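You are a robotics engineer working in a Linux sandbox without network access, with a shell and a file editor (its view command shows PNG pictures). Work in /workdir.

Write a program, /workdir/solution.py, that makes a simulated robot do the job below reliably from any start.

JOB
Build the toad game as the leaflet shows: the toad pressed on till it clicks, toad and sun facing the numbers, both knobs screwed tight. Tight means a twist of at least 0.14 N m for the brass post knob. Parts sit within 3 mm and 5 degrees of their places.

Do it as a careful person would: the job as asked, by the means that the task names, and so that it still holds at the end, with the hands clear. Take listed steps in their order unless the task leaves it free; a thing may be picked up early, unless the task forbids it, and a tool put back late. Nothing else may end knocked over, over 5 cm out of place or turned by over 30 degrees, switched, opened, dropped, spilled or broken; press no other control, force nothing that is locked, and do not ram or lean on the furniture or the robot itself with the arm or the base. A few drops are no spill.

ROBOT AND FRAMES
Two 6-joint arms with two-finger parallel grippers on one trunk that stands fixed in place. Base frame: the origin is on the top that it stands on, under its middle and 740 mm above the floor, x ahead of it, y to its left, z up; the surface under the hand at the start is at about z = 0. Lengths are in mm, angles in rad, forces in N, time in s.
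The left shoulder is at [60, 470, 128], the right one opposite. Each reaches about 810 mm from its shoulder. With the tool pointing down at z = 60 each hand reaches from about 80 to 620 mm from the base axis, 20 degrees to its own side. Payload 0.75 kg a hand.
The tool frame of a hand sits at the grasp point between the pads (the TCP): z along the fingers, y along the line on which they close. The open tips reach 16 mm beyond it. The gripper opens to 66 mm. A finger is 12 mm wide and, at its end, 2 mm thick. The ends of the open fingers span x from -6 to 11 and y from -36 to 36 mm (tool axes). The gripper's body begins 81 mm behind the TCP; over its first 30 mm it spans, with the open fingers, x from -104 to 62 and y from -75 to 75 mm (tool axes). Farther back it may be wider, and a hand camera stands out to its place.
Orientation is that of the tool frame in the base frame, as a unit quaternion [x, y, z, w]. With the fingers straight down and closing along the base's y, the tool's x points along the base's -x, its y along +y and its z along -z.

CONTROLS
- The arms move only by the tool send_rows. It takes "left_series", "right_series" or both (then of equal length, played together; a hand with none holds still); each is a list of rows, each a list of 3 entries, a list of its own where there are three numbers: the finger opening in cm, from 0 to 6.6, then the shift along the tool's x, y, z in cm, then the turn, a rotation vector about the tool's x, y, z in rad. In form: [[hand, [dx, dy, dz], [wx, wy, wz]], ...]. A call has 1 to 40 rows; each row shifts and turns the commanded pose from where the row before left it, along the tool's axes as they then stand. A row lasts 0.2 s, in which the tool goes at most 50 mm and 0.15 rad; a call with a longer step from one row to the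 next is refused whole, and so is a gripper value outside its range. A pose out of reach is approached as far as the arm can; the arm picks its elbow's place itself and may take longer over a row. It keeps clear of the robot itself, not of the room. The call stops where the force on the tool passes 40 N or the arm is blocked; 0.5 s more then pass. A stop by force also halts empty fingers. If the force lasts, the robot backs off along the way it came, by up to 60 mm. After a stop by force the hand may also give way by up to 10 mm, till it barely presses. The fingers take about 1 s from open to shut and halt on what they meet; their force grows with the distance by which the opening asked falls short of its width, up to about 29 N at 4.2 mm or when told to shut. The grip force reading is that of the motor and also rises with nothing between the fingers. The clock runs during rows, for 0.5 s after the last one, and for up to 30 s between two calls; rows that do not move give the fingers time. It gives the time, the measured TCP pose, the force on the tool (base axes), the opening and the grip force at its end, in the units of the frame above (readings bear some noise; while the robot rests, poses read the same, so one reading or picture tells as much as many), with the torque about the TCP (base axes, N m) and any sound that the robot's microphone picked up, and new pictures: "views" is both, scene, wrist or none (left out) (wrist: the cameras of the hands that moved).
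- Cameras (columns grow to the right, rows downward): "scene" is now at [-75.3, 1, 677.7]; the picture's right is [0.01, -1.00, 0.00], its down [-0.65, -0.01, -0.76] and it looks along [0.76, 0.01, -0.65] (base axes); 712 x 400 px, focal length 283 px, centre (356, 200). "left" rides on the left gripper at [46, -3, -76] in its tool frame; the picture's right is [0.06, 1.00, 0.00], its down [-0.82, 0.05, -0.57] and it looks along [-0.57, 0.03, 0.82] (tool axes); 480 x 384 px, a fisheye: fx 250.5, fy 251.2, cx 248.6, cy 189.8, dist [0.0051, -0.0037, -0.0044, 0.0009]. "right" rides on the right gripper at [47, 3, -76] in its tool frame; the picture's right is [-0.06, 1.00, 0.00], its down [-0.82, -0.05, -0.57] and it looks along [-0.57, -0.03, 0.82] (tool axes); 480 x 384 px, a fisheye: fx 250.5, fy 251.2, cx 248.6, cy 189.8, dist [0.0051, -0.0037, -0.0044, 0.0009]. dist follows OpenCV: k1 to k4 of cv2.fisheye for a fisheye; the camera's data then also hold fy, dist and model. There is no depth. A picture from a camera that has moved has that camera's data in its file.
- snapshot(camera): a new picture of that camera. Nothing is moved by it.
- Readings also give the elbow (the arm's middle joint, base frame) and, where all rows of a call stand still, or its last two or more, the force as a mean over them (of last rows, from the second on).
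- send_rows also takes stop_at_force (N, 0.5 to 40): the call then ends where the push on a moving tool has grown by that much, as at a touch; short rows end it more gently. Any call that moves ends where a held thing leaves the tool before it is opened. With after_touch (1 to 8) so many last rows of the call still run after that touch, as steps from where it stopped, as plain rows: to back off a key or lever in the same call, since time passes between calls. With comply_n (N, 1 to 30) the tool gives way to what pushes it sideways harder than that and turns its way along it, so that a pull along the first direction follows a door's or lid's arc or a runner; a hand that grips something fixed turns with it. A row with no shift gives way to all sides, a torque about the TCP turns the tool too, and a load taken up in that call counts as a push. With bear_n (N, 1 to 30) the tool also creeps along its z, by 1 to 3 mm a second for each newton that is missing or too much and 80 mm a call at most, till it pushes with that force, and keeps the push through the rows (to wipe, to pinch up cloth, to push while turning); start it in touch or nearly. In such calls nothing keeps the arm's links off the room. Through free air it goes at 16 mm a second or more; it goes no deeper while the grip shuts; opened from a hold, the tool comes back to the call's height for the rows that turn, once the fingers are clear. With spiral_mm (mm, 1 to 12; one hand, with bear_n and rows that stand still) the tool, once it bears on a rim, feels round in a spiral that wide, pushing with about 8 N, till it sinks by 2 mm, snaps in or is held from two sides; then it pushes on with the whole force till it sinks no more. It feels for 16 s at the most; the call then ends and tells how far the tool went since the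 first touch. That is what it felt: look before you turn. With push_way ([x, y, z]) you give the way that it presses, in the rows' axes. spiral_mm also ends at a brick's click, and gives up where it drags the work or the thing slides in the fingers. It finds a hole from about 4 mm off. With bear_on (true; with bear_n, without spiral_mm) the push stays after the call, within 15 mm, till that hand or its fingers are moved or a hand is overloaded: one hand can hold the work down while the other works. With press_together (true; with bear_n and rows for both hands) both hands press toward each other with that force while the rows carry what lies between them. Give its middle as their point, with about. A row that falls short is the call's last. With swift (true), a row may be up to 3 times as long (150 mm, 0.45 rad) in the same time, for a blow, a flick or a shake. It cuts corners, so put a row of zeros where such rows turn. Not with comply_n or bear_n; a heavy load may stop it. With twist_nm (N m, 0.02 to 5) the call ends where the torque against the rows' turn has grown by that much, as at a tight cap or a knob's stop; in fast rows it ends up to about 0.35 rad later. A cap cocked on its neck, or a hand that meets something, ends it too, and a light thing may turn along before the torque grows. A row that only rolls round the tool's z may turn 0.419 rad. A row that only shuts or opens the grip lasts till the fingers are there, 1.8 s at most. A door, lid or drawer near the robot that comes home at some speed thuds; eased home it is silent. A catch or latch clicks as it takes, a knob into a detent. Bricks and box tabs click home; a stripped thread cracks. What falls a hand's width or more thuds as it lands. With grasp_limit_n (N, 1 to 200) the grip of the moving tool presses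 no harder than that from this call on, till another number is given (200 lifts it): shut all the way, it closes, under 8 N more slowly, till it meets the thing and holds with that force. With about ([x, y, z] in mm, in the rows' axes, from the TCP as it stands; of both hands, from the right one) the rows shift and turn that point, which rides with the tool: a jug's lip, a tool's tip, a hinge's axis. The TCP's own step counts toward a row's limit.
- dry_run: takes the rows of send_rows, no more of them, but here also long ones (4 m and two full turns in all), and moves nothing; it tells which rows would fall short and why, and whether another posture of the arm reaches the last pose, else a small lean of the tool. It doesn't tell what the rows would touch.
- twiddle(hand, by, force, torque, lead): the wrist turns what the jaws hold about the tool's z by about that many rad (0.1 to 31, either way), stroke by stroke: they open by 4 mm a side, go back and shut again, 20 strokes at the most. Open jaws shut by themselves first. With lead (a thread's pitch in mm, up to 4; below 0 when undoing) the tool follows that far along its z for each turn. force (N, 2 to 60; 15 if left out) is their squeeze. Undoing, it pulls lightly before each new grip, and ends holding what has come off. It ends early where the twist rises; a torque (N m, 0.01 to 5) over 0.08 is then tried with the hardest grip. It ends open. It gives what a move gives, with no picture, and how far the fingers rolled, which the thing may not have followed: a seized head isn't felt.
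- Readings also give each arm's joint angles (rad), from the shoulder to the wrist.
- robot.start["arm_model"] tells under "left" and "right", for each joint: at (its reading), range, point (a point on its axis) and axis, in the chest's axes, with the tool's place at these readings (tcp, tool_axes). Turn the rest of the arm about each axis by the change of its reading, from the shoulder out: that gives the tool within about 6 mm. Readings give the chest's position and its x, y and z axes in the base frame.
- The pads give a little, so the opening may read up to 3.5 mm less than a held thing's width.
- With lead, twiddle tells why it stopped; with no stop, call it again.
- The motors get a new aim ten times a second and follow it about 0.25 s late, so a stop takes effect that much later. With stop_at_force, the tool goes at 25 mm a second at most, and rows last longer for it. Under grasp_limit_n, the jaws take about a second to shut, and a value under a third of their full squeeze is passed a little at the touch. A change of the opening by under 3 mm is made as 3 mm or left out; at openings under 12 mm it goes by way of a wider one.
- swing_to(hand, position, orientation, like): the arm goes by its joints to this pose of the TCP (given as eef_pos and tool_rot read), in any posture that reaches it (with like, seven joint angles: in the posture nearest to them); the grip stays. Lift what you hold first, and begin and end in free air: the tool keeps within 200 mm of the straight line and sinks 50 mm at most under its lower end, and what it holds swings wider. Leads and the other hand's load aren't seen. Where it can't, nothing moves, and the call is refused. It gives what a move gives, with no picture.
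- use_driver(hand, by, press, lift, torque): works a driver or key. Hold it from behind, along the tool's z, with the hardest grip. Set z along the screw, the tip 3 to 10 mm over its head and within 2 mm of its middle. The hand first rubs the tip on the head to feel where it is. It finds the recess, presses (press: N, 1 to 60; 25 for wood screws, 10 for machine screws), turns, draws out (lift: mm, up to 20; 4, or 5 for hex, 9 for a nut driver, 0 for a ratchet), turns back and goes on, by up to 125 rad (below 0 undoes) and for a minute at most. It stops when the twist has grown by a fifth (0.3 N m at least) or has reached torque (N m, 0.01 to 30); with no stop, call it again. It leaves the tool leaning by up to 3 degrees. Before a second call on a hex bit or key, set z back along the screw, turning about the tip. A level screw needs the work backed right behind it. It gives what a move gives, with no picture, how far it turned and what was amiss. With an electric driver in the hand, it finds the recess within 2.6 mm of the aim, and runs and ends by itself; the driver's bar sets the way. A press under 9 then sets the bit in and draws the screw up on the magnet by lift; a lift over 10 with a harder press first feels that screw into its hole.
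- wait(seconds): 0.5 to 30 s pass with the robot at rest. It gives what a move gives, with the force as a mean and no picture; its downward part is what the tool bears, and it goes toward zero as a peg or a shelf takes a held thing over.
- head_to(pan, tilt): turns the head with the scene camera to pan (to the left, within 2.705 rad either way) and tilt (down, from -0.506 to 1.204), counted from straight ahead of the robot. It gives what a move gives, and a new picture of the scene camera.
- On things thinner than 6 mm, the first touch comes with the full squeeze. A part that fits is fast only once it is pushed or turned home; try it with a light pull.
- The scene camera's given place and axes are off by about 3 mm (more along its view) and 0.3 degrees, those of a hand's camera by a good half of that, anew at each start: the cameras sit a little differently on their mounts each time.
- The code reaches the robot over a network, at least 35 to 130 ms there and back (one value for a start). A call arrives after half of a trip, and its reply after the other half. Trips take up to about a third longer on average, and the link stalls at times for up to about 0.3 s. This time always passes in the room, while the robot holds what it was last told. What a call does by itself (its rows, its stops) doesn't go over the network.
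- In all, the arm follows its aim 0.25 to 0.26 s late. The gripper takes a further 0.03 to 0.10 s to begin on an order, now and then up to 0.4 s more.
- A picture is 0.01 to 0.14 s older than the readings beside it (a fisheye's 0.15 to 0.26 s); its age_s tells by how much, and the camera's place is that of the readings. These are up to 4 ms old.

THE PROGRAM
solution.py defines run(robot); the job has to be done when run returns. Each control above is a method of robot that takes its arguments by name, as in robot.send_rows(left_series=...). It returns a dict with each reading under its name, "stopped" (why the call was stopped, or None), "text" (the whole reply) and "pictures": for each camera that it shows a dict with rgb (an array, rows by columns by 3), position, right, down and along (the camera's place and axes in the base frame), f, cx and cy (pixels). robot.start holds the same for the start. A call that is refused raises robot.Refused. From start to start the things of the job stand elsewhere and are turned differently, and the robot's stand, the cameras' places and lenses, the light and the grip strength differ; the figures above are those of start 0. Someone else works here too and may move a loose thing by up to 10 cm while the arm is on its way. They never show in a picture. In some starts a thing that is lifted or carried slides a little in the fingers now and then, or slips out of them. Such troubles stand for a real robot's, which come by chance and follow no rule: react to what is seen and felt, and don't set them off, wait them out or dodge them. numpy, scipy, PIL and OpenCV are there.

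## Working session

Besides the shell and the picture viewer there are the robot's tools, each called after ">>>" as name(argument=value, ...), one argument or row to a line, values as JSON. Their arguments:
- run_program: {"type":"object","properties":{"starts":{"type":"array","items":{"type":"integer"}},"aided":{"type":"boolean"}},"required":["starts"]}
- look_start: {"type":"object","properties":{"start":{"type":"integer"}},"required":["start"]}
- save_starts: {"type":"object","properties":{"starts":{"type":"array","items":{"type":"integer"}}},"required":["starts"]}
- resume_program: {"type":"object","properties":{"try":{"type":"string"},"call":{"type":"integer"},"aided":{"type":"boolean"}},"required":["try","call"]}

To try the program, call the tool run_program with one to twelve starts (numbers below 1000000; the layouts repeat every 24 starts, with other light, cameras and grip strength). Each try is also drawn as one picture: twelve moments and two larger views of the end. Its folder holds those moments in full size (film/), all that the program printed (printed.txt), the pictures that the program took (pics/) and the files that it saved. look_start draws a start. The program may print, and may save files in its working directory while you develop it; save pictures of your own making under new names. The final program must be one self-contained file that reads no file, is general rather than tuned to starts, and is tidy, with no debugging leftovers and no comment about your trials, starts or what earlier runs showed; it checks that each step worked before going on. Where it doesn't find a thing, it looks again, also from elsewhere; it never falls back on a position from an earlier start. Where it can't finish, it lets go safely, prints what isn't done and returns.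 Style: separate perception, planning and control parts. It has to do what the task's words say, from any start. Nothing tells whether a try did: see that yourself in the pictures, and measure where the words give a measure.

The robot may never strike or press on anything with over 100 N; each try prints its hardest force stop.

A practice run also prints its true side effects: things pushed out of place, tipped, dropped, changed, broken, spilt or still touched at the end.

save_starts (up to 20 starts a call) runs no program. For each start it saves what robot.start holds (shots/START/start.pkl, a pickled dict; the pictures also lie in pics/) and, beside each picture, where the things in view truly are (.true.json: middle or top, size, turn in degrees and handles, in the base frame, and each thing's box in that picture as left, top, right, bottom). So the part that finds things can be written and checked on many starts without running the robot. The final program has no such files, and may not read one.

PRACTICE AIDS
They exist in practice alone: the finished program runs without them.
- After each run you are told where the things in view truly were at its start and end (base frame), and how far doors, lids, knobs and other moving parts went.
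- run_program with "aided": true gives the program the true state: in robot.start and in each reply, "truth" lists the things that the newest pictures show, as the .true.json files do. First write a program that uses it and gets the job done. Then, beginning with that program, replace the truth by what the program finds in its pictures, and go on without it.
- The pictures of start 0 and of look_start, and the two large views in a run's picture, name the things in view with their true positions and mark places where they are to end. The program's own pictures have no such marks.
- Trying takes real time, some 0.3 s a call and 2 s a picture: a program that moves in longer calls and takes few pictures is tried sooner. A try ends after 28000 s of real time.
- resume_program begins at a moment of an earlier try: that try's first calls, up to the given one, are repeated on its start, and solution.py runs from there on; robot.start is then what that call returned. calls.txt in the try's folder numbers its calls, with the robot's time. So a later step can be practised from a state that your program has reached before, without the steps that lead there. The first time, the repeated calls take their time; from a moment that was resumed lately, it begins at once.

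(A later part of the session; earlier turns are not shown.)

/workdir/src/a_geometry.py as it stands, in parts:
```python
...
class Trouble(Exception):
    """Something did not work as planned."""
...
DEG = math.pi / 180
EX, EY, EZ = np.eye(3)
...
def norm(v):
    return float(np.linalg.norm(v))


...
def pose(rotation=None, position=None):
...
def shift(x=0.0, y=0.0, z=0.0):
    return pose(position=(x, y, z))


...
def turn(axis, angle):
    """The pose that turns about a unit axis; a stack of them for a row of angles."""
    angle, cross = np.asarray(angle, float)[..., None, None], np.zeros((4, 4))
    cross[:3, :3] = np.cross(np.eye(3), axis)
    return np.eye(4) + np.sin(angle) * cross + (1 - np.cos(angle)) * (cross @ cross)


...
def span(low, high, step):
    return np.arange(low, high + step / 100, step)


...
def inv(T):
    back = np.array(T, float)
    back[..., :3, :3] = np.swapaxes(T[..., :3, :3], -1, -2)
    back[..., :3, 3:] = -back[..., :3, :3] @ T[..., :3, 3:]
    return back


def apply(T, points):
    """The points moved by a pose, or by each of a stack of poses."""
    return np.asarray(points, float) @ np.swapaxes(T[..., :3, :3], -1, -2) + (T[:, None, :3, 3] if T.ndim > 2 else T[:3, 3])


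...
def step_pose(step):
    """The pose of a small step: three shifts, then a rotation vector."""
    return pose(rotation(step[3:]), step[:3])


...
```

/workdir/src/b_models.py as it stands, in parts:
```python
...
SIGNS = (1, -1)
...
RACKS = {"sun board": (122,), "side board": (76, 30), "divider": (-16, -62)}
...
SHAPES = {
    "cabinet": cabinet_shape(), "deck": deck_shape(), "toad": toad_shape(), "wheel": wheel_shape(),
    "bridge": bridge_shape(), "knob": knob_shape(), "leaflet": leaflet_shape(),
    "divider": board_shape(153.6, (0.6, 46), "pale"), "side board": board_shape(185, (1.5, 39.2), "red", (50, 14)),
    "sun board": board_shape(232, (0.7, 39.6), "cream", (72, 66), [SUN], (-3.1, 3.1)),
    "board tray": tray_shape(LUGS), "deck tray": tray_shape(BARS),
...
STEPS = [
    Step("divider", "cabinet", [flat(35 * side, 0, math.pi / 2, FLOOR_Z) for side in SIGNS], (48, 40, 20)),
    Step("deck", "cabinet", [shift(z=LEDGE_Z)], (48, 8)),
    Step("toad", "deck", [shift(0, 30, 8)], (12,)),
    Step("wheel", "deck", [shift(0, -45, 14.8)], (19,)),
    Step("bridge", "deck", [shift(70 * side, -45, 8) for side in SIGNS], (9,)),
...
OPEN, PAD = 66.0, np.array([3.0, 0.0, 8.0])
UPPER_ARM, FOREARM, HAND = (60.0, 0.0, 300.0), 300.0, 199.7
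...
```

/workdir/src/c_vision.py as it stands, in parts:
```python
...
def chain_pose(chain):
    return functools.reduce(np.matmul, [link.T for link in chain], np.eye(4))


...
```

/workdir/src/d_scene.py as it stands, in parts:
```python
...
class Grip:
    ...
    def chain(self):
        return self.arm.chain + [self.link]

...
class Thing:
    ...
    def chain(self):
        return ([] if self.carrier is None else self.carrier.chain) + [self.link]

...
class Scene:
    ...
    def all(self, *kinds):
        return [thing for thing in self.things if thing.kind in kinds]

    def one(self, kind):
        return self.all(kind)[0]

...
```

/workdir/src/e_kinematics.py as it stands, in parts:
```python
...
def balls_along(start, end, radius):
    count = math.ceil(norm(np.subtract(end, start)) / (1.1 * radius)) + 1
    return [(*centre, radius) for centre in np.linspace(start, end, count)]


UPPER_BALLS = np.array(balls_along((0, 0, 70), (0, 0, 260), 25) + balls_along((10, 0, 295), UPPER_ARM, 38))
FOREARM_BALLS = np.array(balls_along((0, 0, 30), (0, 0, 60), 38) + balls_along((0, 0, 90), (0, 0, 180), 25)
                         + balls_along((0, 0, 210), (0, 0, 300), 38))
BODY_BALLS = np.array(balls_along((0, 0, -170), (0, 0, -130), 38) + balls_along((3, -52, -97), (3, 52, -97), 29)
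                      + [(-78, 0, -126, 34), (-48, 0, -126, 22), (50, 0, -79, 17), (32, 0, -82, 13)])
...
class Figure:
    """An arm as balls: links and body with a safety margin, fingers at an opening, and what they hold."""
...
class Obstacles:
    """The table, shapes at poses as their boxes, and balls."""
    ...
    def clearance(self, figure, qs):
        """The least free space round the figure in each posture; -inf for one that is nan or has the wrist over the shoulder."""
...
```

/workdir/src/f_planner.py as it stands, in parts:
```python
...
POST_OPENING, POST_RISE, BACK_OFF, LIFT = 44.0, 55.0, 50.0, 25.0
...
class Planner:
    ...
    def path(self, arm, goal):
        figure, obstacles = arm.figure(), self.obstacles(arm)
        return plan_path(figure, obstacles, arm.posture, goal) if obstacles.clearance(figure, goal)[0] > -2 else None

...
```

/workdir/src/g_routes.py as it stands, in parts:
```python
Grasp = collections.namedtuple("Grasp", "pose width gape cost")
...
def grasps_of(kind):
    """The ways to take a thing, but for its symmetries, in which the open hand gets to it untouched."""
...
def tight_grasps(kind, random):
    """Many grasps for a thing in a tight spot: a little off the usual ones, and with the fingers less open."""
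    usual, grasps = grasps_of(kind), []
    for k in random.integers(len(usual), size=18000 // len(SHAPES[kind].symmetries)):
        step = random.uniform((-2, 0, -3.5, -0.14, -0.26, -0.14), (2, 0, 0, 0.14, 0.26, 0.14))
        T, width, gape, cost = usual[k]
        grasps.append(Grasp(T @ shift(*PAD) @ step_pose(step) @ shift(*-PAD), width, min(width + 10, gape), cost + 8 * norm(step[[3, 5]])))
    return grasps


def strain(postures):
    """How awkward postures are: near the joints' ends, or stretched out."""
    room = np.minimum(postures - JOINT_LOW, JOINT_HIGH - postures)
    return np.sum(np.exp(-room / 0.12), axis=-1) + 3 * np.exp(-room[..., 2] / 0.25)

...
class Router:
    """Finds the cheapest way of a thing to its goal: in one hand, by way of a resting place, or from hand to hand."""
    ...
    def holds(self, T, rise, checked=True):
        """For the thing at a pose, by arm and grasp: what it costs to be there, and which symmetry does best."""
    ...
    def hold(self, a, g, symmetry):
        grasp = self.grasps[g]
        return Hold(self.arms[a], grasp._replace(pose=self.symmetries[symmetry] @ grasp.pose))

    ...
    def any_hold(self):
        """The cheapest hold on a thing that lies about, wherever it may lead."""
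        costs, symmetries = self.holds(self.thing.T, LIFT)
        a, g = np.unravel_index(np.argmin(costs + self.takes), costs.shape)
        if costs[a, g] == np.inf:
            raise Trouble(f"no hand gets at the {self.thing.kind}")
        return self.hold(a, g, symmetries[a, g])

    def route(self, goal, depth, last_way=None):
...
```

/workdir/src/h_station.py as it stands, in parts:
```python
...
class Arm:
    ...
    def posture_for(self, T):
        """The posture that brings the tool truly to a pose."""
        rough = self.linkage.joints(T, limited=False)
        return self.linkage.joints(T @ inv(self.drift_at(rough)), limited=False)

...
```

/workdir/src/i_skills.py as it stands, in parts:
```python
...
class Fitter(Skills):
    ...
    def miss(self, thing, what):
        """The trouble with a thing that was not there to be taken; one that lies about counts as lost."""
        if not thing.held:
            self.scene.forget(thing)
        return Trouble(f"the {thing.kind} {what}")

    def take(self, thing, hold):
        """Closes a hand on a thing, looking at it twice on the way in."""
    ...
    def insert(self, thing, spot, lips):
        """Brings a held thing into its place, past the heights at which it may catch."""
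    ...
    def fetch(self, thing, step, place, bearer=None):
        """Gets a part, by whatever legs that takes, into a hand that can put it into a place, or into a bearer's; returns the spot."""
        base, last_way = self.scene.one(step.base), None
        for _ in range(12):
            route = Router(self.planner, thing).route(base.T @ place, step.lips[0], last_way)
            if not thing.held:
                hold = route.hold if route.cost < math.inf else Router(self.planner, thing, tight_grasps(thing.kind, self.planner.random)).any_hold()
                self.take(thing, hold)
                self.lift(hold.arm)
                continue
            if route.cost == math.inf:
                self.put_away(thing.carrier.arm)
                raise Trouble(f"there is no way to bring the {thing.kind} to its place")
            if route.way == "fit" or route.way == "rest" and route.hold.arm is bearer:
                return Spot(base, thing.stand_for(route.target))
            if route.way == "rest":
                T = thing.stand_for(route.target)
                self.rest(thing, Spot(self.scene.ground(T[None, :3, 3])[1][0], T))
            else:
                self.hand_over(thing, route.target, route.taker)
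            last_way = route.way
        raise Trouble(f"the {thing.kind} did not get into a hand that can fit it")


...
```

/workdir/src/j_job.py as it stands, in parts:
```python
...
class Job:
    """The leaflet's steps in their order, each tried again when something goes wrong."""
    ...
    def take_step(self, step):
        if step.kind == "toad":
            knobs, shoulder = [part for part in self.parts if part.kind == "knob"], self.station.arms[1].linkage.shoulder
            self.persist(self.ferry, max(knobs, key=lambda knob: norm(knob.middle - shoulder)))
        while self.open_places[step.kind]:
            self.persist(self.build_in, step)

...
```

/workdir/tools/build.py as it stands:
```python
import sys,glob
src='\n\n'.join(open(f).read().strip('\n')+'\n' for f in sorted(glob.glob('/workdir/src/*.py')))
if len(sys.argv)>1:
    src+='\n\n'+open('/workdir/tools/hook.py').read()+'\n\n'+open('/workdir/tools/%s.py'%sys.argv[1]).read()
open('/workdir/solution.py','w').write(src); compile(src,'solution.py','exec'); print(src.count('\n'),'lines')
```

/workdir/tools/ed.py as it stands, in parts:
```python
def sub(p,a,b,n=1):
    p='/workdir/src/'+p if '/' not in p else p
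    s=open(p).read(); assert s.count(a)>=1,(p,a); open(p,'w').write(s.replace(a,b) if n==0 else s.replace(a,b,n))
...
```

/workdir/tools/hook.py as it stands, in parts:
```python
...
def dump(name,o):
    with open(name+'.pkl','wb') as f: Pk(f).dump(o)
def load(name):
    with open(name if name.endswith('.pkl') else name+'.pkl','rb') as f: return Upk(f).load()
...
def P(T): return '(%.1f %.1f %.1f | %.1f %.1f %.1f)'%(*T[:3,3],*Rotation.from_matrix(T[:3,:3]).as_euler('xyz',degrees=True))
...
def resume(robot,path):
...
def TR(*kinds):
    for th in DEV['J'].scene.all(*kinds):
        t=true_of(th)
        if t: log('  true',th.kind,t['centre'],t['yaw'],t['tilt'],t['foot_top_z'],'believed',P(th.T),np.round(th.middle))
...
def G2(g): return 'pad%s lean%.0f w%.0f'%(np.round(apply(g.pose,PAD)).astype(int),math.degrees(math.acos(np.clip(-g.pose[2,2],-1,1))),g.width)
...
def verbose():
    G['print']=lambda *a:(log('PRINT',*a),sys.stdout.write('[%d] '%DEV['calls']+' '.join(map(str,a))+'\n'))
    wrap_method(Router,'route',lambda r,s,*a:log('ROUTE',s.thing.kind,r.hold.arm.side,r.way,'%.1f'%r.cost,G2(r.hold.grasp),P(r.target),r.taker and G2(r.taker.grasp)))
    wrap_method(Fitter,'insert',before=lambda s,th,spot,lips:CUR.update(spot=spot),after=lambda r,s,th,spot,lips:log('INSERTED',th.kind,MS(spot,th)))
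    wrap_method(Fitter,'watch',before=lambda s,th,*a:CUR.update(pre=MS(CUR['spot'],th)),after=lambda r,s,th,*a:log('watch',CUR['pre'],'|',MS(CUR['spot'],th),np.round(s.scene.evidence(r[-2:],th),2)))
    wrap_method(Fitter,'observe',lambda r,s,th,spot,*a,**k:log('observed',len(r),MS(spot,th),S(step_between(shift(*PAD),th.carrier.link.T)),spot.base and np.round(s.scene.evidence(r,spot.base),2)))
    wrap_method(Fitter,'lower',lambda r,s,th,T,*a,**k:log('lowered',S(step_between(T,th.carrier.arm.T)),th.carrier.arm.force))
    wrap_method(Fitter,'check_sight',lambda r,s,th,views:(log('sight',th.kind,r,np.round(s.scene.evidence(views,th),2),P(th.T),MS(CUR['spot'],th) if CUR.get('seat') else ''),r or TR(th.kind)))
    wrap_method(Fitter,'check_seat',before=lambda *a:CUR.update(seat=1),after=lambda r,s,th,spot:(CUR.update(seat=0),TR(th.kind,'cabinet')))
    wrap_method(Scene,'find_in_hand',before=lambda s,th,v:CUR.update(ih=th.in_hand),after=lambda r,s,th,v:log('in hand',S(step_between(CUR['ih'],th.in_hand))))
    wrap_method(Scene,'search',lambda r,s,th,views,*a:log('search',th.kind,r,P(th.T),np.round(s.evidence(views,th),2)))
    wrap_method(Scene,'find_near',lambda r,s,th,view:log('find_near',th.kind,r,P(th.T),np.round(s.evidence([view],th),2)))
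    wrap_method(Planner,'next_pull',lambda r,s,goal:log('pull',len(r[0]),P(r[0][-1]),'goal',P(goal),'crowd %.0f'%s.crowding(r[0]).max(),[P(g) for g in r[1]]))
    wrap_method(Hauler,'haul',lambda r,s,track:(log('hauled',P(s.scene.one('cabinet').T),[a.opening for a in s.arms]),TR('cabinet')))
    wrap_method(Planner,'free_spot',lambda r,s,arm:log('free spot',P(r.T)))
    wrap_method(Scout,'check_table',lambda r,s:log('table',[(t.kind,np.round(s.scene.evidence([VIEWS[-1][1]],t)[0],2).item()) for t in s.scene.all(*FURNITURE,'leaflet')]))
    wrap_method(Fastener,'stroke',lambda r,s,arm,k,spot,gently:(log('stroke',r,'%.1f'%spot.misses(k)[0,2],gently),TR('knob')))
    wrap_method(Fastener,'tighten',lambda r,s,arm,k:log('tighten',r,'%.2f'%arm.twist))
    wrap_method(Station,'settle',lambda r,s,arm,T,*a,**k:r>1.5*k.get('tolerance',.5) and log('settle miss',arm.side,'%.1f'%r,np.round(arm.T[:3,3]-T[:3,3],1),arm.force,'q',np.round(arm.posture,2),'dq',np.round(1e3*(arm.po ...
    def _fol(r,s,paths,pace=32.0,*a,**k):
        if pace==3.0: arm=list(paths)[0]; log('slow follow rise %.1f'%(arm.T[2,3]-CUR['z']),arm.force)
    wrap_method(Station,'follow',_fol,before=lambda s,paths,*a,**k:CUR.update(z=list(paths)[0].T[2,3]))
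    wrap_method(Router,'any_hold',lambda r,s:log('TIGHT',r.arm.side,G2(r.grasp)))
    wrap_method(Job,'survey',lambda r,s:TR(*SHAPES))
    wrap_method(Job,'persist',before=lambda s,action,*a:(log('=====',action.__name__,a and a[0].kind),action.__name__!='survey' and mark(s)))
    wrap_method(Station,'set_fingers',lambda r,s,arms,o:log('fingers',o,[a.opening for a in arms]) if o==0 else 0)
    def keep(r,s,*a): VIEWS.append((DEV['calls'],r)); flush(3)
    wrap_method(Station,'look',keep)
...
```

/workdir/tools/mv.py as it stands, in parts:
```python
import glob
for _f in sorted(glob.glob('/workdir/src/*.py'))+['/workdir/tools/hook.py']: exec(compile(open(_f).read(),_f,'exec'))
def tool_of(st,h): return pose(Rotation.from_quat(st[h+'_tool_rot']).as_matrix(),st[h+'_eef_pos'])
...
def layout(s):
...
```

View /workdir/view/a.png

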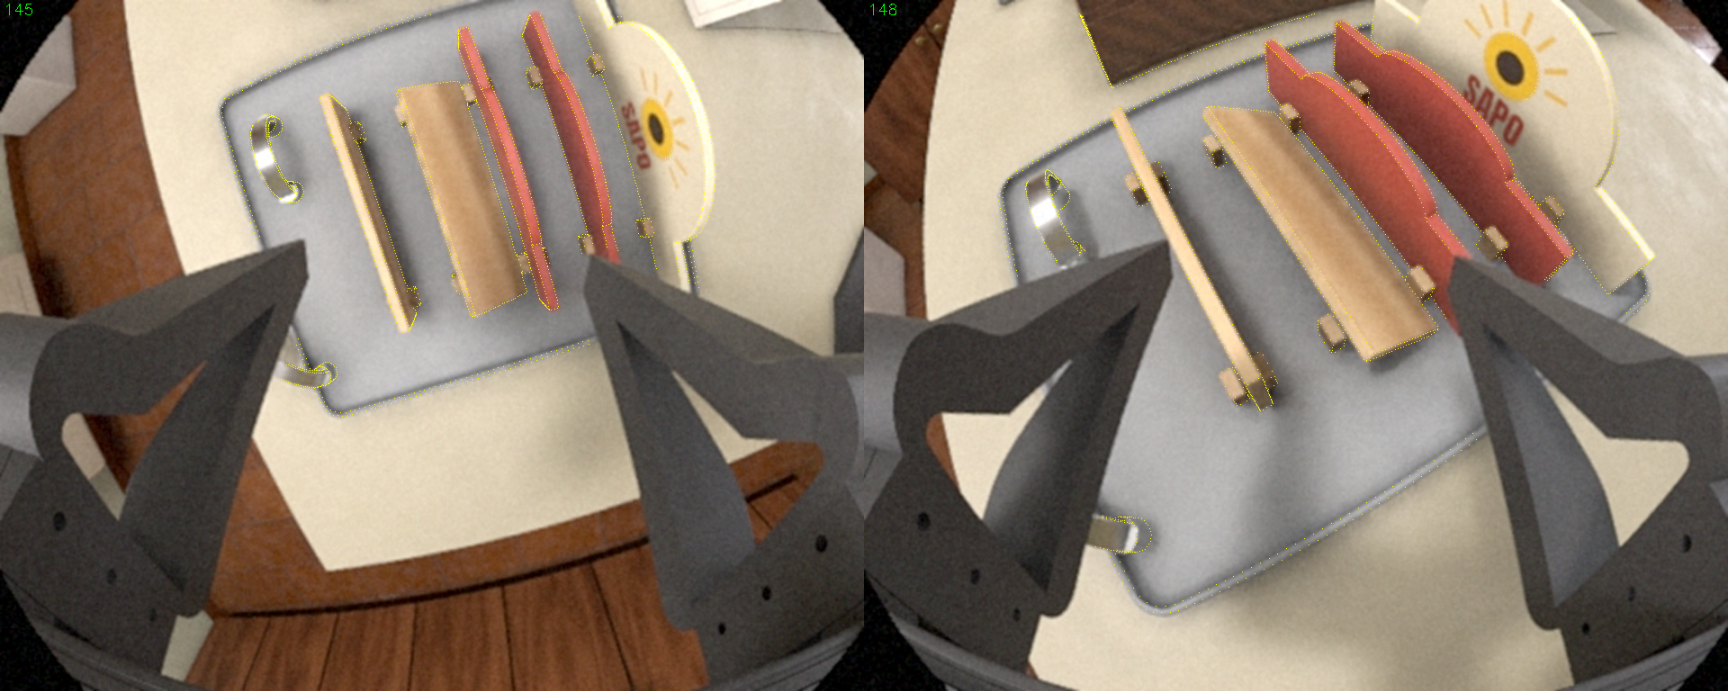

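```bash
cd /workdir; sed -n 1,150p src/d_scene.py; sed -n 70,90p tools/sim.py; nproc
```

```text
# How far a fit may move a thing: mm along and degrees about its own axes.
FLAT = ((30, 30, 0.02), (0.01, 0.01, 15))
SETTLED = ((2.5, 2.5, 0.02), (0.01, 0.01, 1.5))
STEADY = ((1.2, 1.2, 0.02), (0.01, 0.01, 0.45))
SEATED = ((0.5, 0.5, 0.15), (0.15, 0.15, 0.25))
THREADED = ((0.15, 0.15, 1.5), 0.02)
RESTING, LEANING, FAST = (4.0, 5.0), (2.5, 2.0), (0.02, 0.02)
FURNITURE = ("cabinet", "board tray", "deck tray")
SMALL = ("toad", "wheel", "bridge", "knob")
# Ranges of x and y: the table, and where each small thing is looked for first.
TABLE = np.array([(120.0, 760.0), (-600.0, 600.0)])
HAUNTS = {"bridge": ((500, 740), (130, 520)), **dict.fromkeys(("toad", "wheel", "knob"), ((420, 720), (-550, -110)))}


@functools.cache
def lies_of(kind, fallen):
    """The poses in which a thing may lie on a spot: upright, or in any way."""
    shape = SHAPES[kind]
    stances = turns(EX, 15, -90, 90) if kind in RACKS else np.eye(4) if kind == "deck" else shape.stances()
    stances = stances if fallen or kind == "bridge" else np.eye(4)
    yaws = np.eye(4) if kind == "knob" and not fallen else turns(EZ, 10 if kind in SMALL else 5)
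    return combos(slide(EZ, (0, DECK_REST_Z - TRAY_Z) if kind == "deck" else 0), shape.laid(combos(yaws, stances)))


class Grip:
    """What carries a held thing: the pads of a hand, between which it may slide and turn a little; a board only in their plane."""

    def __init__(self, arm):
        self.arm, self.link, self.width, self.troubles = arm, Link(shift(*PAD)), arm.opening, 0
        self.play = ((2.5, 0.5, 2.5), (1.2, 4.0, 1.2))

    def square_up(self, thing):
        """Lays a board that is pinched by its faces flat against the pads."""
        T = shift(*-PAD) @ thing.in_hand
        if thing.kind in RACKS and abs(T[1, 1]) > 0.9:
            T = pose(rotation(np.cross(T[:3, 1] * np.sign(T[1, 1]), EY))) @ T
            self.link.set(shift(*PAD))
            thing.link.set(moved(T, -T[1, 3] * EY))
            self.play = ((2.5, 0.8, 2.5), (0.3, 4.0, 0.3))

    def renew(self):
        """From now on the thing may sit otherwise in the fingers than earlier views show it."""
        self.link = copy.copy(self.link)

    @property
    def chain(self):
        return self.arm.chain + [self.link]

    @property
    def free(self):
        return {self.link: self.play, **self.arm.free}


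class Thing:
    """A thing of the job; its link leads from what carries it: the base, another thing or a grip."""

    def __init__(self, kind, T=np.eye(4), carrier=None):
        self.kind, self.shape = kind, SHAPES[kind]
        self.link, self.carrier, self.failed_grasps = Link(T), carrier, []
        self.looseness = STEADY if kind == "cabinet" else SETTLED

    @property
    def chain(self):
        return ([] if self.carrier is None else self.carrier.chain) + [self.link]

    @property
    def T(self):
        return chain_pose(self.chain)

    @property
    def middle(self):
        return apply(self.T, self.shape.centre)

    @property
    def free(self):
        return {self.link: self.looseness, **({} if self.carrier is None else self.carrier.free)}

    @property
    def held(self):
        return isinstance(self.carrier, Grip)

    @property
    def in_hand(self):
        """The pose of a held thing in the tool's frame."""
        return self.carrier.link.T @ self.link.T

    def as_now(self):
        """The thing as a picture shows it: if it is held, a twin that stays behind when the arm moves on."""
        if not self.held:
            return self
        twin = copy.copy(self)
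        twin.carrier = copy.copy(self.carrier)
        twin.carrier.arm = copy.copy(self.carrier.arm)
        return twin

    def put(self, T):
        self.link.set(inv(chain_pose(self.chain[:-1])) @ T)

    def stand_for(self, T):
        """Takes such a side of a symmetric thing for its top that a pose meant for it is upright; returns that pose."""
        S = min(self.shape.symmetries, key=lambda S: round(tilt_of(T @ S), 3))
        self.put(self.T @ S)
        return T @ S

    def pass_to(self, carrier, looseness):
        T, self.carrier, self.looseness = self.T, carrier, looseness
        self.put(T)

    def pin(self, spot):
        """Takes the thing as built in on a spot."""
        self.carrier, self.looseness = spot.base, SEATED
        self.put(spot.T)
        self.link.pinned = True


class Spot:
    """A pose for a thing, which goes along with the thing that it is on."""

    def __init__(self, base, T):
        self.base, self.place = base, T if base is None else inv(base.T) @ T

    @property
    def T(self):
        return self.place if self.base is None else self.base.T @ self.place

    def tool(self, thing, height, aside=np.zeros(3)):
        """The tool's pose that has a held thing at a height over this pose."""
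        return moved(self.T @ shift(*aside), height * EZ) @ inv(thing.in_hand)

    def misses(self, thing):
        """Where a thing's marks are, counted from where they should be."""
        marks = thing.shape.marks
        return min((apply(inv(self.T) @ thing.T @ S, marks) - marks for S in thing.shape.symmetries), key=norm)

    def seats(self, thing):
        """Whether a thing sits here; the toad and a knob do so before they are made fast."""
        return bool(np.all(np.abs(self.misses(thing)) < {"knob": (6, 6, 12), "toad": (3.5, 3.5, 4.5)}.get(thing.kind, (3.5, 3.5, 3))))


def merit(evidence):
    edges, colours = evidence
    return edges + 0.6 * colours


def grid_poses(xs, ys, step):
    return combos(slide(EX, span(*xs, step)), slide(EY, span(*ys, step)))


class Scene:
    """What is known of the things on the table."""
    return J
if __name__=='__main__':
    V='v' in sys.argv
    for n in [int(a) for a in sys.argv[1:] if a.isdigit()]: whole(n,'drag' if 'drag' in sys.argv else None)
2
```

```bash
cd /workdir; cat > /tmp/e.py <<'E'
import sys; sys.path.insert(0,'/workdir/tools')
from ed import sub
sub('e_kinematics.py','''UPPER_BALLS = np.array(balls_along((0, 0, 70), (0, 0, 260), 25) + balls_along((10, 0, 295), UPPER_ARM, 38))
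FOREARM_BALLS = np.array(balls_along((0, 0, 30), (0, 0, 60), 38) + balls_along((0, 0, 90), (0, 0, 180), 25)
                         + balls_along((0, 0, 210), (0, 0, 300), 38))
''','''UPPER_BALLS = np.array(balls_along((0, 0, 180), (5, 0, 295), 38)
                       + [ball for side in SIGNS for ball in balls_along((18, 24 * side, 100), (56, 24 * side, 290), 25)])
FOREARM_BALLS = np.array(balls_along((0, 0, 180), (0, 0, 300), 38)
                         + [ball for side in SIGNS for ball in balls_along((0, 26 * side, 10), (0, 10 * side, 145), 25)])
''')
sub('d_scene.py','abs(T[1, 1]) > 0.9:','abs(T[1, 1]) > 0.8:')
sub('g_routes.py','''    """Many grasps for a thing in a tight spot: a little off the usual ones, and with the fingers less open."""
    usual, grasps = grasps_of(kind), []
    for k in random.integers(len(usual), size=18000 // len(SHAPES[kind].symmetries)):
        step = random.uniform((-2, 0, -3.5, -0.14, -0.26, -0.14), (2, 0, 0, 0.14, 0.26, 0.14))
        T, width, gape, cost = usual[k]
        grasps.append(Grasp(T @ shift(*PAD) @ step_pose(step) @ shift(*-PAD), width, min(width + 10, gape), cost + 8 * norm(step[[3, 5]])))
    return grasps
''','''    """Many grasps for a thing in a tight spot: a little off the usual ones, and with the fingers less open.

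    A leaning board may also be taken aslant to its faces, for the fingers set it straight as they shut.
    """
    usual, grasps = grasps_of(kind), []
    for k in random.integers(len(usual), size=18000 // len(SHAPES[kind].symmetries)):
        T, width, gape, cost = usual[k]
        slant = 0.56 if kind in RACKS and width < 10 else 0.14
        step = random.uniform((-2, 0, -3.5, -slant, -0.26, -0.14), (2, 0, 0, slant, 0.26, 0.14))
        gape = min(width + 10, gape) if abs(step[3]) < 0.15 else gape + 2
        grasps.append(Grasp(T @ shift(*PAD) @ step_pose(step) @ shift(*-PAD), width, gape, cost + 8 * norm(step[[3, 5]])))
    return grasps
''')
sub('g_routes.py','''        """The cheapest hold on a thing that lies about, wherever it may lead."""
        costs, symmetries = self.holds(self.thing.T, LIFT)
        a, g = np.unravel_index(np.argmin(costs + self.takes), costs.shape)
        if costs[a, g] == np.inf:
            raise Trouble(f"no hand gets at the {self.thing.kind}")
        return self.hold(a, g, symmetries[a, g])
''','''        """The cheapest hold on a thing that lies about, wherever it may lead; None if there is none."""
        costs, symmetries = self.holds(self.thing.T, LIFT)
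        a, g = np.unravel_index(np.argmin(costs + self.takes), costs.shape)
        return self.hold(a, g, symmetries[a, g]) if costs[a, g] < np.inf else None
''')
sub('i_skills.py','''.any_hold()
                self.take(thing, hold)
''','''.any_hold()
                if hold is None:
                    raise self.miss(thing, "lies where no hand gets at it")
                self.take(thing, hold)
''')
E
python3 /tmp/e.py; sed -i "s/log('TIGHT',r.arm.side,G2(r.grasp))/log('TIGHT',r and (r.arm.side,G2(r.grasp)))/" tools/hook.py
cat > /tmp/a.py <<'E'
exec(open('/workdir/tools/mv.py').read())
print(len(UPPER_BALLS),len(FOREARM_BALLS))
J=load('/workdir/runs/064_start296/c248'); L,R=J.station.arms; pl=J.planner
d=[t for t in J.scene.all('divider') if not t.link.pinned][0]; print(P(d.T))
for k in range(3):
    t0=time.time(); r=Router(pl,d,tight_grasps('divider',pl.random)); h=r.any_hold()
    c,_=r.holds(d.T,LIFT)
    print(h and (h.arm.side,G2(h.grasp),h.grasp.gape,round(h.grasp.cost,1),P(d.T@h.grasp.pose),np.round(h.arm.posture_for(d.T@h.grasp.pose),2),'slant %.0f'%math.degrees(math.acos(abs(h.grasp.pose[1,1])))),np.isfinite(c).sum(1),'%.1f s'%(time.time()-t0))
J=load('/workdir/runs/064_start303/c498'); L,R=J.station.arms; pl=J.planner
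lf=J.scene.one('leaflet'); ob=Obstacles([(lf.shape,lf.T)])
for q in ([1.04,0.79,0.88,-0.2,0.85,0.17],[1.05,0.79,0.81,-0.24,0.92,0.21],[1.07,0.72,0.98,-0.57,1.16,1.03]): print(ob.clearance(Figure(R.linkage,40),np.array(q)))
E
python3 /tmp/a.py
```

```text
22 16
(463.7 267.2 5.2 | -59.4 0.5 -90.5)
('left', 'pad[-16   0  38] lean49 w6', 28.0, np.float64(4.8), '(500.0 284.4 32.1 | -149.2 21.4 119.0)', array([ 0.16,  0.68,  1.34,  0.61,  1.41, -1.2 ]), 'slant 33') [238   0] 1.4 s
('left', 'pad[-16   0  38] lean47 w6', 28.0, np.float64(4.6), '(500.2 284.3 32.0 | -148.3 20.7 118.2)', array([ 0.16,  0.7 ,  1.31,  0.6 ,  1.44, -1.19]), 'slant 32') [225   0] 1.3 s
('left', 'pad[ 0  0 37] lean42 w6', 28.0, np.float64(4.5), '(497.6 272.5 30.2 | 149.5 -14.0 -64.9)', array([0.22, 0.74, 1.22, 0.5 , 1.51, 2.05]), 'slant 32') [206   0] 1.4 s
[-15.54]
[-15.96]
[3.05]
```

```bash
cd /workdir; sed -i 's/balls_along((18, 24 \* side, 100), (56, 24 \* side, 290), 25)/balls_along((15, 24 * side, 100), (52, 24 * side, 290), 25)/; ' src/e_kinematics.py; sed -i 's/cost + 8 \* norm(step\[\[3, 5\]\])/cost + 12 * norm(step[[3, 5]])/' src/g_routes.py; python3 /tmp/a.py
cat > tools/x_res.py <<'E'
verbose(); Job.ATTEMPTS=4
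@guarded
def run(robot):
    J=resume(robot,'064_start296/c248'); J.fastener.vain_presses=0
    try: J.take_step(STEPS[0])
    except Trouble as e: print('Stopped',e)
    TR('divider','side board')
E
python3 tools/build.py x_res; tail -3 runs/064_start296/calls.txt
(for n in 0 2 4 6 8 10 12 14 16 18 20 22; do python3 tools/sim.py $n; done > /tmp/simA.txt 2>&1 &) ; (for n in 1 3 5 7 9 11 13 15 17 19 21 23; do python3 tools/sim.py $n; done > /tmp/simB.txt 2>&1 &)
```

```text
22 16
(463.7 267.2 5.2 | -59.4 0.5 -90.5)
('left', 'pad[-15   0  38] lean44 w6', 28.0, np.float64(3.7), '(498.4 289.0 28.4 | 131.0 -19.8 -54.0)', array([0.11, 0.85, 1.16, 0.74, 1.68, 2.01]), 'slant 17') [238   0] 1.4 s
('left', 'pad[-15   0  37] lean48 w6', 28.0, np.float64(4.0), '(501.1 284.6 30.5 | -131.8 23.0 128.1)', array([ 0.1 ,  0.82,  1.22,  0.78,  1.61, -1.17]), 'slant 18') [225   0] 1.4 s
('left', 'pad[-15   0  38] lean39 w6', 28.0, np.float64(4.8), '(498.7 288.1 29.6 | 137.7 -13.7 -59.0)', array([0.15, 0.84, 1.11, 0.61, 1.68, 2.09]), 'slant 22') [206   0] 1.3 s
[-11.89]
[-12.21]
[6.82]
3120 lines
248 453.6 s snapshot
249 461.5 s send_rows
250 467.0 s send_rows
```

>>> resume_program(
  try="064_start296",
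  call=248,
  aided=true,
)

```text
start 296: the program ran to its end; ended at 632 s after 139 calls; force stops 0; side effects: none; picture: runs/065_start296/film.png
truly, at the start (base frame, mm): toad game cabinet middle [452.0, -42.0, 59.0], turned -159.0 degrees; cream sun board middle [348.0, 255.0, 58.0], turned 90.0 degrees; red side board middle [394.0, 255.0, 32.0], turned 90.0 degrees; red side board middle [440.0, 255.0, 32.0], turned 90.0 degrees; pale divider middle [486.0, 255.0, 28.0], turned 90.0 degrees; pale divider middle [532.0, 255.0, 28.0], turned 90.0 degrees; green deck middle [420.0, -345.0, 40.0], turned 90.0 degrees; yellow paddle wheel middle [585.0, -323.0, 16.0], turned 151.0 degrees; chrome bridge middle [585.0, 195.0, 23.0], turned 90.0 degrees; chrome bridge middle [628.0, 336.0, 22.0], turned -37.0 degrees; brass toad middle [569.0, -263.0, 34.0], turned 90.0 degrees; brass post knob middle [497.0, -503.0, 9.0], turned -28.0 degrees; brass post knob middle [585.0, -410.0, 14.0], turned 90.0 degrees; toad game leaflet middle [163.0, -29.0, 133.0], turned 90.0 degrees; grey parts tray middle [470.0, 255.0, 10.0], turned 90.0 degrees; grey parts tray middle [470.0, -345.0, 12.0], turned 90.0 degrees
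truly, at the end (base frame, mm): toad game cabinet middle [425.0, -47.0, 59.0], turned 91.0 degrees; cream sun board middle [358.0, 255.0, 58.0], turned 93.0 degrees; red side board middle [404.0, 257.0, 32.0], turned 93.0 degrees; red side board middle [450.0, 259.0, 32.0], turned 93.0 degrees; pale divider middle [425.0, -83.0, 33.0], turned 1.0 degrees; pale divider middle [425.0, -12.0, 33.0], turned -179.0 degrees; green deck middle [420.0, -345.0, 40.0], turned 90.0 degrees; yellow paddle wheel middle [585.0, -323.0, 16.0], turned 151.0 degrees; chrome bridge middle [596.0, 205.0, 23.0], turned 92.0 degrees; chrome bridge middle [628.0, 345.0, 22.0], turned -46.0 degrees; brass toad middle [569.0, -263.0, 34.0], turned 90.0 degrees; brass post knob middle [585.0, -410.0, 14.0], turned 90.0 degrees; toad game leaflet middle [163.0, -29.0, 133.0], turned 90.0 degrees; grey parts tray middle [480.0, 264.0, 10.0], turned 93.0 degrees; grey parts tray middle [470.0, -345.0, 12.0], turned 90.0 degrees
[261] Trouble: the hand did not get round the divider.
[387] Built in: divider.
```

```bash
cd /workdir; cat runs/065_start296/log.txt 2>/dev/null | cut -c1-230 | head -50; ls runs/065_start296 | head -20 | tr '\n' ' '; cat /tmp/simA.txt /tmp/simB.txt | sed 's/!!Built in: [a-z ]*\. //g' | cut -c1-330
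```

```text
[248 454 304] ===== build_in divider
[248 454 304] CHECKPOINT
[249 454 305] table [('cabinet', 0.92), ('deck tray', 0.94), ('leaflet', 0.63), ('board tray', 0.94)]
[249 454 305] ROUTE divider left fit inf pad[-60   0  34] lean75 w6 (429.7 -86.2 10.0 | -0.0 -0.0 179.9) None
[249 454 306] TIGHT ('left', 'pad[-15   0  38] lean44 w6')
[254 470 319] sight divider True [0.7  0.65] (463.1 265.2 7.1 | -66.3 -1.0 -88.9) 
[257 475 323] sight divider True [0.7  0.54] (463.8 266.6 7.4 | -66.0 -0.5 -88.8) 
[261 479 328] settle miss left 5.2 [2.7 3.8 2.3] [ 3.2  3.1 10.1] q [0.09 0.92 1.06 0.79 1.77 2.11] dq [-9. -2. -5.  2.  2.  6.] bias [-6. -1. -6.  2.  6.  3.]
[261 479 328] PRINT Trouble: the hand did not get round the divider.
[266 484 335] table [('cabinet', 0.94), ('deck tray', 0.94), ('leaflet', 0.6), ('board tray', 0.95)]
[266 484 335] ROUTE divider left fit inf pad[-60   0  34] lean75 w6 (429.4 -86.4 10.0 | -0.0 0.0 180.0) None
[266 484 336] TIGHT ('left', 'pad[-16   0  38] lean47 w6')
[270 494 344] sight divider True [0.54 0.89] (464.4 265.4 9.2 | -62.3 1.0 -92.4) 
[273 498 347] sight divider True [0.54 0.92] (464.8 266.0 8.9 | -61.5 1.3 -92.6) 
[276 502 350] fingers 0 [8.2]
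[279 504 354] sight divider True [0.84 0.9 ] (477.2 260.8 40.7 | -32.0 2.4 -78.6) 
[279 504 354] ROUTE divider left hand over 13.3 pad[-14   0  45] lean26 w8 (396.7 94.2 178.1 | 17.2 10.2 -87.5) pad[30  0 34] lean30 w6
[284 519 370] sight divider True [0.86 0.96] (391.5 86.4 190.5 | 16.4 5.0 -89.0) 
[287 524 376] sight divider True [0.79 0.79] (390.3 91.8 195.1 | 16.8 9.2 -87.8) 
[292 531 383] fingers 0 [4.9]
[295 534 387] ROUTE divider right fit 5.1 pad[30  0 33] lean30 w5 (428.6 -86.7 10.0 | -0.0 0.0 179.5) None
[302 550 404] sight divider True [0.89 0.8 ] (423.5 -86.8 59.1 | -1.0 -4.2 179.9) 
[309 567 425] in hand (-0.03 0.70 0.19 | 0.69 -0.02 -0.13)
[309 567 426] sight divider True [0.88 0.93] (425.5 -85.6 60.9 | -0.7 0.7 179.8) 
[309 567 426] observed 3 x 4.4..4.4 y 0.8..0.9 z 49.9..51.8 (0.11 -0.94 0.14 | 0.44 -0.01 0.16) [0.87 0.79]
[310 567 429] slow swing 3.4
[319 577 437] watch x -0.3..-0.3 y 0.6..0.7 z 51.0..51.2 | x -0.2..-0.1 y 0.4..0.6 z 51.1..51.1 [0.81 0.9 ]
[320 577 439] slow swing 1.8
[324 582 442] lowered (-0.94 -0.03 -0.12 | -0.09 0.04 -0.01) [0.7 1.6 2.3]
[328 584 446] watch x 0.8..0.9 y 0.0..0.1 z 40.6..40.7 | x 0.8..0.9 y 0.2..0.6 z 40.4..40.8 [0.92 0.91]
[338 592 456] watch x -0.2..-0.2 y 0.6..0.8 z 42.6..42.9 | x 0.5..0.5 y 0.2..0.6 z 42.9..43.0 [0.91 0.92]
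[343 597 460] lowered (-0.89 -0.47 -1.21 | 0.18 -0.11 0.13) [0.3 0.6 3.2]
[347 599 464] watch x 1.5..1.5 y -0.7..-0.6 z 33.4..33.7 | x 0.7..0.7 y -0.0..0.0 z 33.1..33.2 [0.91 0.89]
[353 604 471] watch x 0.4..0.4 y 0.1..0.5 z 22.4..22.4 | x 0.4..0.4 y -0.3..1.0 z 21.3..21.4 [0.9  0.91]
[362 611 481] watch x 0.4..0.5 y -0.4..-0.0 z 22.7..23.0 | x -0.0..-0.0 y -1.0..-0.3 z 24.0..24.1 [0.88 0.92]
[363 611 482] slow swing 1.7
[367 615 487] watch x 0.1..0.1 y -0.5..-0.5 z 23.4..23.6 | x 0.5..0.5 y -0.3..-0.3 z 22.3..22.5 [0.89 0.89]
[368 615 489] slow swing 1.8
[372 620 494] lowered (0.22 -0.01 -1.02 | -0.03 -0.03 0.04) [-0.4  1.7  3.7]
[376 623 499] watch x 0.3..0.3 y -0.1..0.1 z 13.9..14.0 | x 0.5..0.5 y -0.2..-0.2 z 13.4..13.5 [0.92 0.91]
[381 627 506] lowered (1.17 -0.66 -2.53 | -0.25 0.20 -0.13) [-0.2  0.8  5.1]
[381 627 506] INSERTED divider x 0.0..0.0 y -0.5..-0.5 z 0.1..0.7
[387 632 513] watch x 0.0..0.0 y -0.5..-0.5 z 0.1..0.7 | x 0.5..0.6 y 0.6..0.8 z -0.0..0.4 [0.9  0.82]
[387 632 514] sight divider True [0.9  0.82] (429.8 -85.9 10.2 | 0.3 -0.1 179.8) x 0.6..0.6 y 0.7..0.8 z -0.0..0.4
[387 632 514]   true cabinet [425.0, -47.0, 59.0] 91.0 0 [0.0, 117.0] believed (430.4 -50.2 0.0 | 0.0 -0.0 89.9) [430. -50.  58.]
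[387 632 514]   true divider [425.0, -12.0, 33.0] -179.0 0 [10.0, 56.0] believed (430.7 -15.1 10.1 | 0.0 -0.0 179.8) [431. -15.  33.]
[387 632 514]   true divider [425.0, -83.0, 33.0] 1.0 0 [10.0, 56.0] believed (430.4 -85.2 10.0 | -0.0 -0.0 179.9) [430. -85.  33.]
[387 632 514] PRINT Built in: divider.
[387 632 514]   true side board [404.0, 257.0, 32.0] 93.0 0 [5.0, 59.0] believed (412.4 255.3 5.0 | -0.0 0.0 92.1) [412. 255.  32.]
[387 632 514]   true side board [450.0, 259.0, 32.0] 93.0 0 [5.0, 59.0] believed (458.0 256.1 5.0 | -0.0 -0.0 92.5) [458. 256.  32.]
c248.pkl calls.txt film film.png log.txt pics printed.txt solution.py v249.pkl v249.png v254.pkl v254.png v257.pkl v257.png v266.pkl v266.png v270.pkl v270.png v273.pkl v273.png 0 [430.  11.] pull9/c0 divi:L divi:Rh divi:L !!Trouble: there is no way to bring the divider to its place. divi:L !!Trouble: there is no way to bring the divider to its place. STOP | calls 129 pics 42 t 190 cpu 17 
2 [470. -43.] pull19/c1 pull20/c15 divi:L divi:L divi:Rh deck:R knob:R knob:L views1 toad:R !!Trouble: no hand gets at the toad's back. !!Trouble: no hand gets at the toad's back. STOP | calls 316 pics 112 t 461 cpu 49 
4 [440.  55.] pull24/c7 pull23/c3 pull12/c13 divi:L divi:L deck:R knob:R knob:L toad:R !!The toad has clicked. whee:R whee:Lh whee:L brid:L brid:L sun :L side:L side:L side:Rh knob:L room2.5 !!The knob stands a twist of 0.30 N m. !!The knob stands a twist of 0.30 N m. knob:R !!The knob stands a twist of 0.30 N m. !!The knob stan
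6 [430.  60.] pull20/c14 pull7/c0 divi:L divi:L deck:R knob:R knob:L toad:R !!The toad has clicked. whee:R whee:L brid:L brid:L sun :L side:L side:L side:Rh knob:L !!The knob stands a twist of 0.30 N m. !!The knob stands a twist of 0.30 N m. knob:R !!The knob stands a twist of 0.30 N m. !!The knob stands a twist of 0.30 N m. | c
8 [430. -45.] pull21/c6 pull13/c6 divi:L divi:L divi:Rh deck:R knob:R knob:L views1 toad:R !!The toad has clicked. whee:R brid:L brid:L brid:R sun :L side:L side:L side:Rh knob:L room2.4 !!The knob stands a twist of 0.30 N m. !!The knob stands a twist of 0.30 N m. | calls 694 pics 213 t 1058 cpu 81 
10 [430.  50.] pull14/c22 pull20/c29 divi:L divi:L deck:R knob:R knob:L views1 toad:R !!The toad has clicked. whee:R brid:L brid:L sun :L side:L side:L side:Rh knob:L !!The knob stands a twist of 0.30 N m. !!The knob stands a twist of 0.30 N m. knob:R !!The knob stands a twist of 0.30 N m. !!The knob stands a twist of 0.30 N m. 
12 [430.   6.] pull6/c0 divi:L divi:L divi:Rh deck:R knob:R knob:L views1 toad:R !!The toad has clicked. whee:R brid:L brid:L brid:R sun :L side:L side:L side:Rh knob:R !!The knob stands a twist of 0.30 N m. !!The knob stands a twist of 0.30 N m. knob:L room0.9 !!The knob stands a twist of 0.30 N m. !!The knob stands a twist of 
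14 [430. -43.] pull22/c2 pull14/c2 divi:L divi:L divi:Rh deck:R knob:R knob:L views1 toad:R !!The toad has clicked. whee:R brid:L brid:L brid:R sun :L side:L side:L side:Rh knob:R !!The knob stands a twist of 0.30 N m. !!The knob stands a twist of 0.30 N m. knob:L room2.4 !!The knob stands a twist of 0.30 N m. !!The knob stands 
1 [430. -45.] pull23/c6 pull24/c5 pull14/c0 divi:L divi:L divi:Rh deck:R knob:R knob:L toad:R !!The toad has clicked. whee:R brid:L brid:L brid:R sun :L side:L side:L side:Rh knob:R !!The knob stands a twist of 0.30 N m. !!The knob stands a twist of 0.30 N m. knob:L room2.4 !!The knob stands a twist of 0.30 N m. !!The knob stand
3 [430. -44.] pull13/c0 divi:L divi:L divi:Rh deck:R knob:R knob:L toad:R !!The toad has clicked. whee:R brid:L brid:L brid:R sun :L side:L side:L side:Rh knob:L room2.3 !!The knob stands a twist of 0.30 N m. !!The knob stands a twist of 0.30 N m. knob:R !!The knob stands a twist of 0.30 N m. !!The knob stands a twist of 0.30 N 
5 [430.  56.] pull5/c0 divi:L divi:L deck:R knob:R knob:L toad:R !!The toad has clicked. whee:R brid:L brid:L sun :L side:L side:L side:Rh knob:L !!The knob stands a twist of 0.30 N m. !!The knob stands a twist of 0.30 N m. knob:R !!The knob stands a twist of 0.30 N m. !!The knob stands a twist of 0.30 N m. | calls 737 pics 210 
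7 [430.  12.] pull14/c16 pull17/c16 divi:L divi:L deck:R knob:R knob:L toad:R !!The toad has clicked. whee:R brid:L brid:L sun :L side:L side:L side:Rh knob:R !!The knob stands a twist of 0.30 N m. !!The knob stands a twist of 0.30 N m. knob:L !!The knob stands a twist of 0.30 N m. !!The knob stands a twist of 0.30 N m. | calls 
9 [430.  69.] pull11/c0 pull19/c1 divi:L divi:L deck:R !!Trouble: there is no way to bring the deck to its place. deck:R !!Trouble: there is no way to bring the deck to its place. STOP | calls 210 pics 76 t 305 cpu 28 
11 [430.  12.] divi:L divi:Rh divi:L divi:Rh deck:R knob:R knob:L views1 toad:R !!The toad has clicked. whee:R brid:L brid:L brid:R sun :L side:L side:L side:Rh knob:R !!The knob stands a twist of 0.30 N m. !!The knob stands a twist of 0.30 N m. knob:L !!The knob stands a twist of 0.30 N m. !!The knob stands a twist of 0.30 N m.
13 [430. -44.] pull22/c7 pull10/c0 divi:L divi:L divi:Rh deck:R knob:R knob:L toad:R !!The toad has clicked. whee:R brid:L brid:L brid:R sun :L side:L side:L side:Rh knob:L room2.4 !!The knob stands a twist of 0.30 N m. !!The knob stands a twist of 0.30 N m. knob:R !!The knob stands a twist of 0.30 N m. !!The knob stands a twist
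15 [430.  54.] pull19/c6 pull8/c0 divi:L divi:L deck:R knob:R knob:L toad:R !!The toad has clicked. whee:R whee:Lh whee:L brid:L brid:L sun :L side:L side:L side:Rh knob:L room2.6 !!The knob stands a twist of 0.30 N m. !!The knob stands a twist of 0.30 N m. knob:R !!The knob stands a twist of 0.30 N m. !!The knob stands a twist 
```

```bash
cd /workdir; cat > /tmp/a.py <<'E'
exec(open('/workdir/tools/mv.py').read())
import re
def leaf(s):
    T=[T for k,T,t in layout(s) if k=='leaflet'][0]; panel=T@shift(0,-92,2)@turn(EX,-29.6*DEG)
    return np.vstack([apply(panel,np.array([(x,0,z) for z in span(200,302,6)])) for x in (-210,210)]+[apply(panel,np.array([(x,0,302) for x in span(-210,210,6)]))])
out=[]
for d in sorted(glob.glob('/workdir/runs/05[37]_*')+glob.glob('/workdir/runs/06[124]_*')):
    s=int(d.split('start')[1]); pts=leaf(s)
    for f in sorted(glob.glob(d+'/v*.pkl')):
        try: v=load(f)
        except Exception as e: continue
        if len(v.chain)<6: continue
        out.append((d.split('/')[-1],f.split('/')[-1],[apply(inv(chain_pose(v.chain[:k])),pts).astype(np.float32) for k in (4,6)]))
pickle.dump(out,open('/tmp/leafpts.pkl','wb')); print(len(out))
E
timeout 560 python3 /tmp/a.py;  cat /tmp/simA.txt /tmp/simB.txt | grep STOP | cut -c1-60
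```

```text
7686
0 [430.  11.] pull9/c0 divi:L divi:Rh !!Built in: divider. d
2 [470. -43.] pull19/c1 pull20/c15 divi:L !!Built in: divide
9 [430.  69.] pull11/c0 pull19/c1 divi:L !!Built in: divider
19 [430. -42.] pull22/c9 pull16/c10 divi:L !!Built in: divid
```

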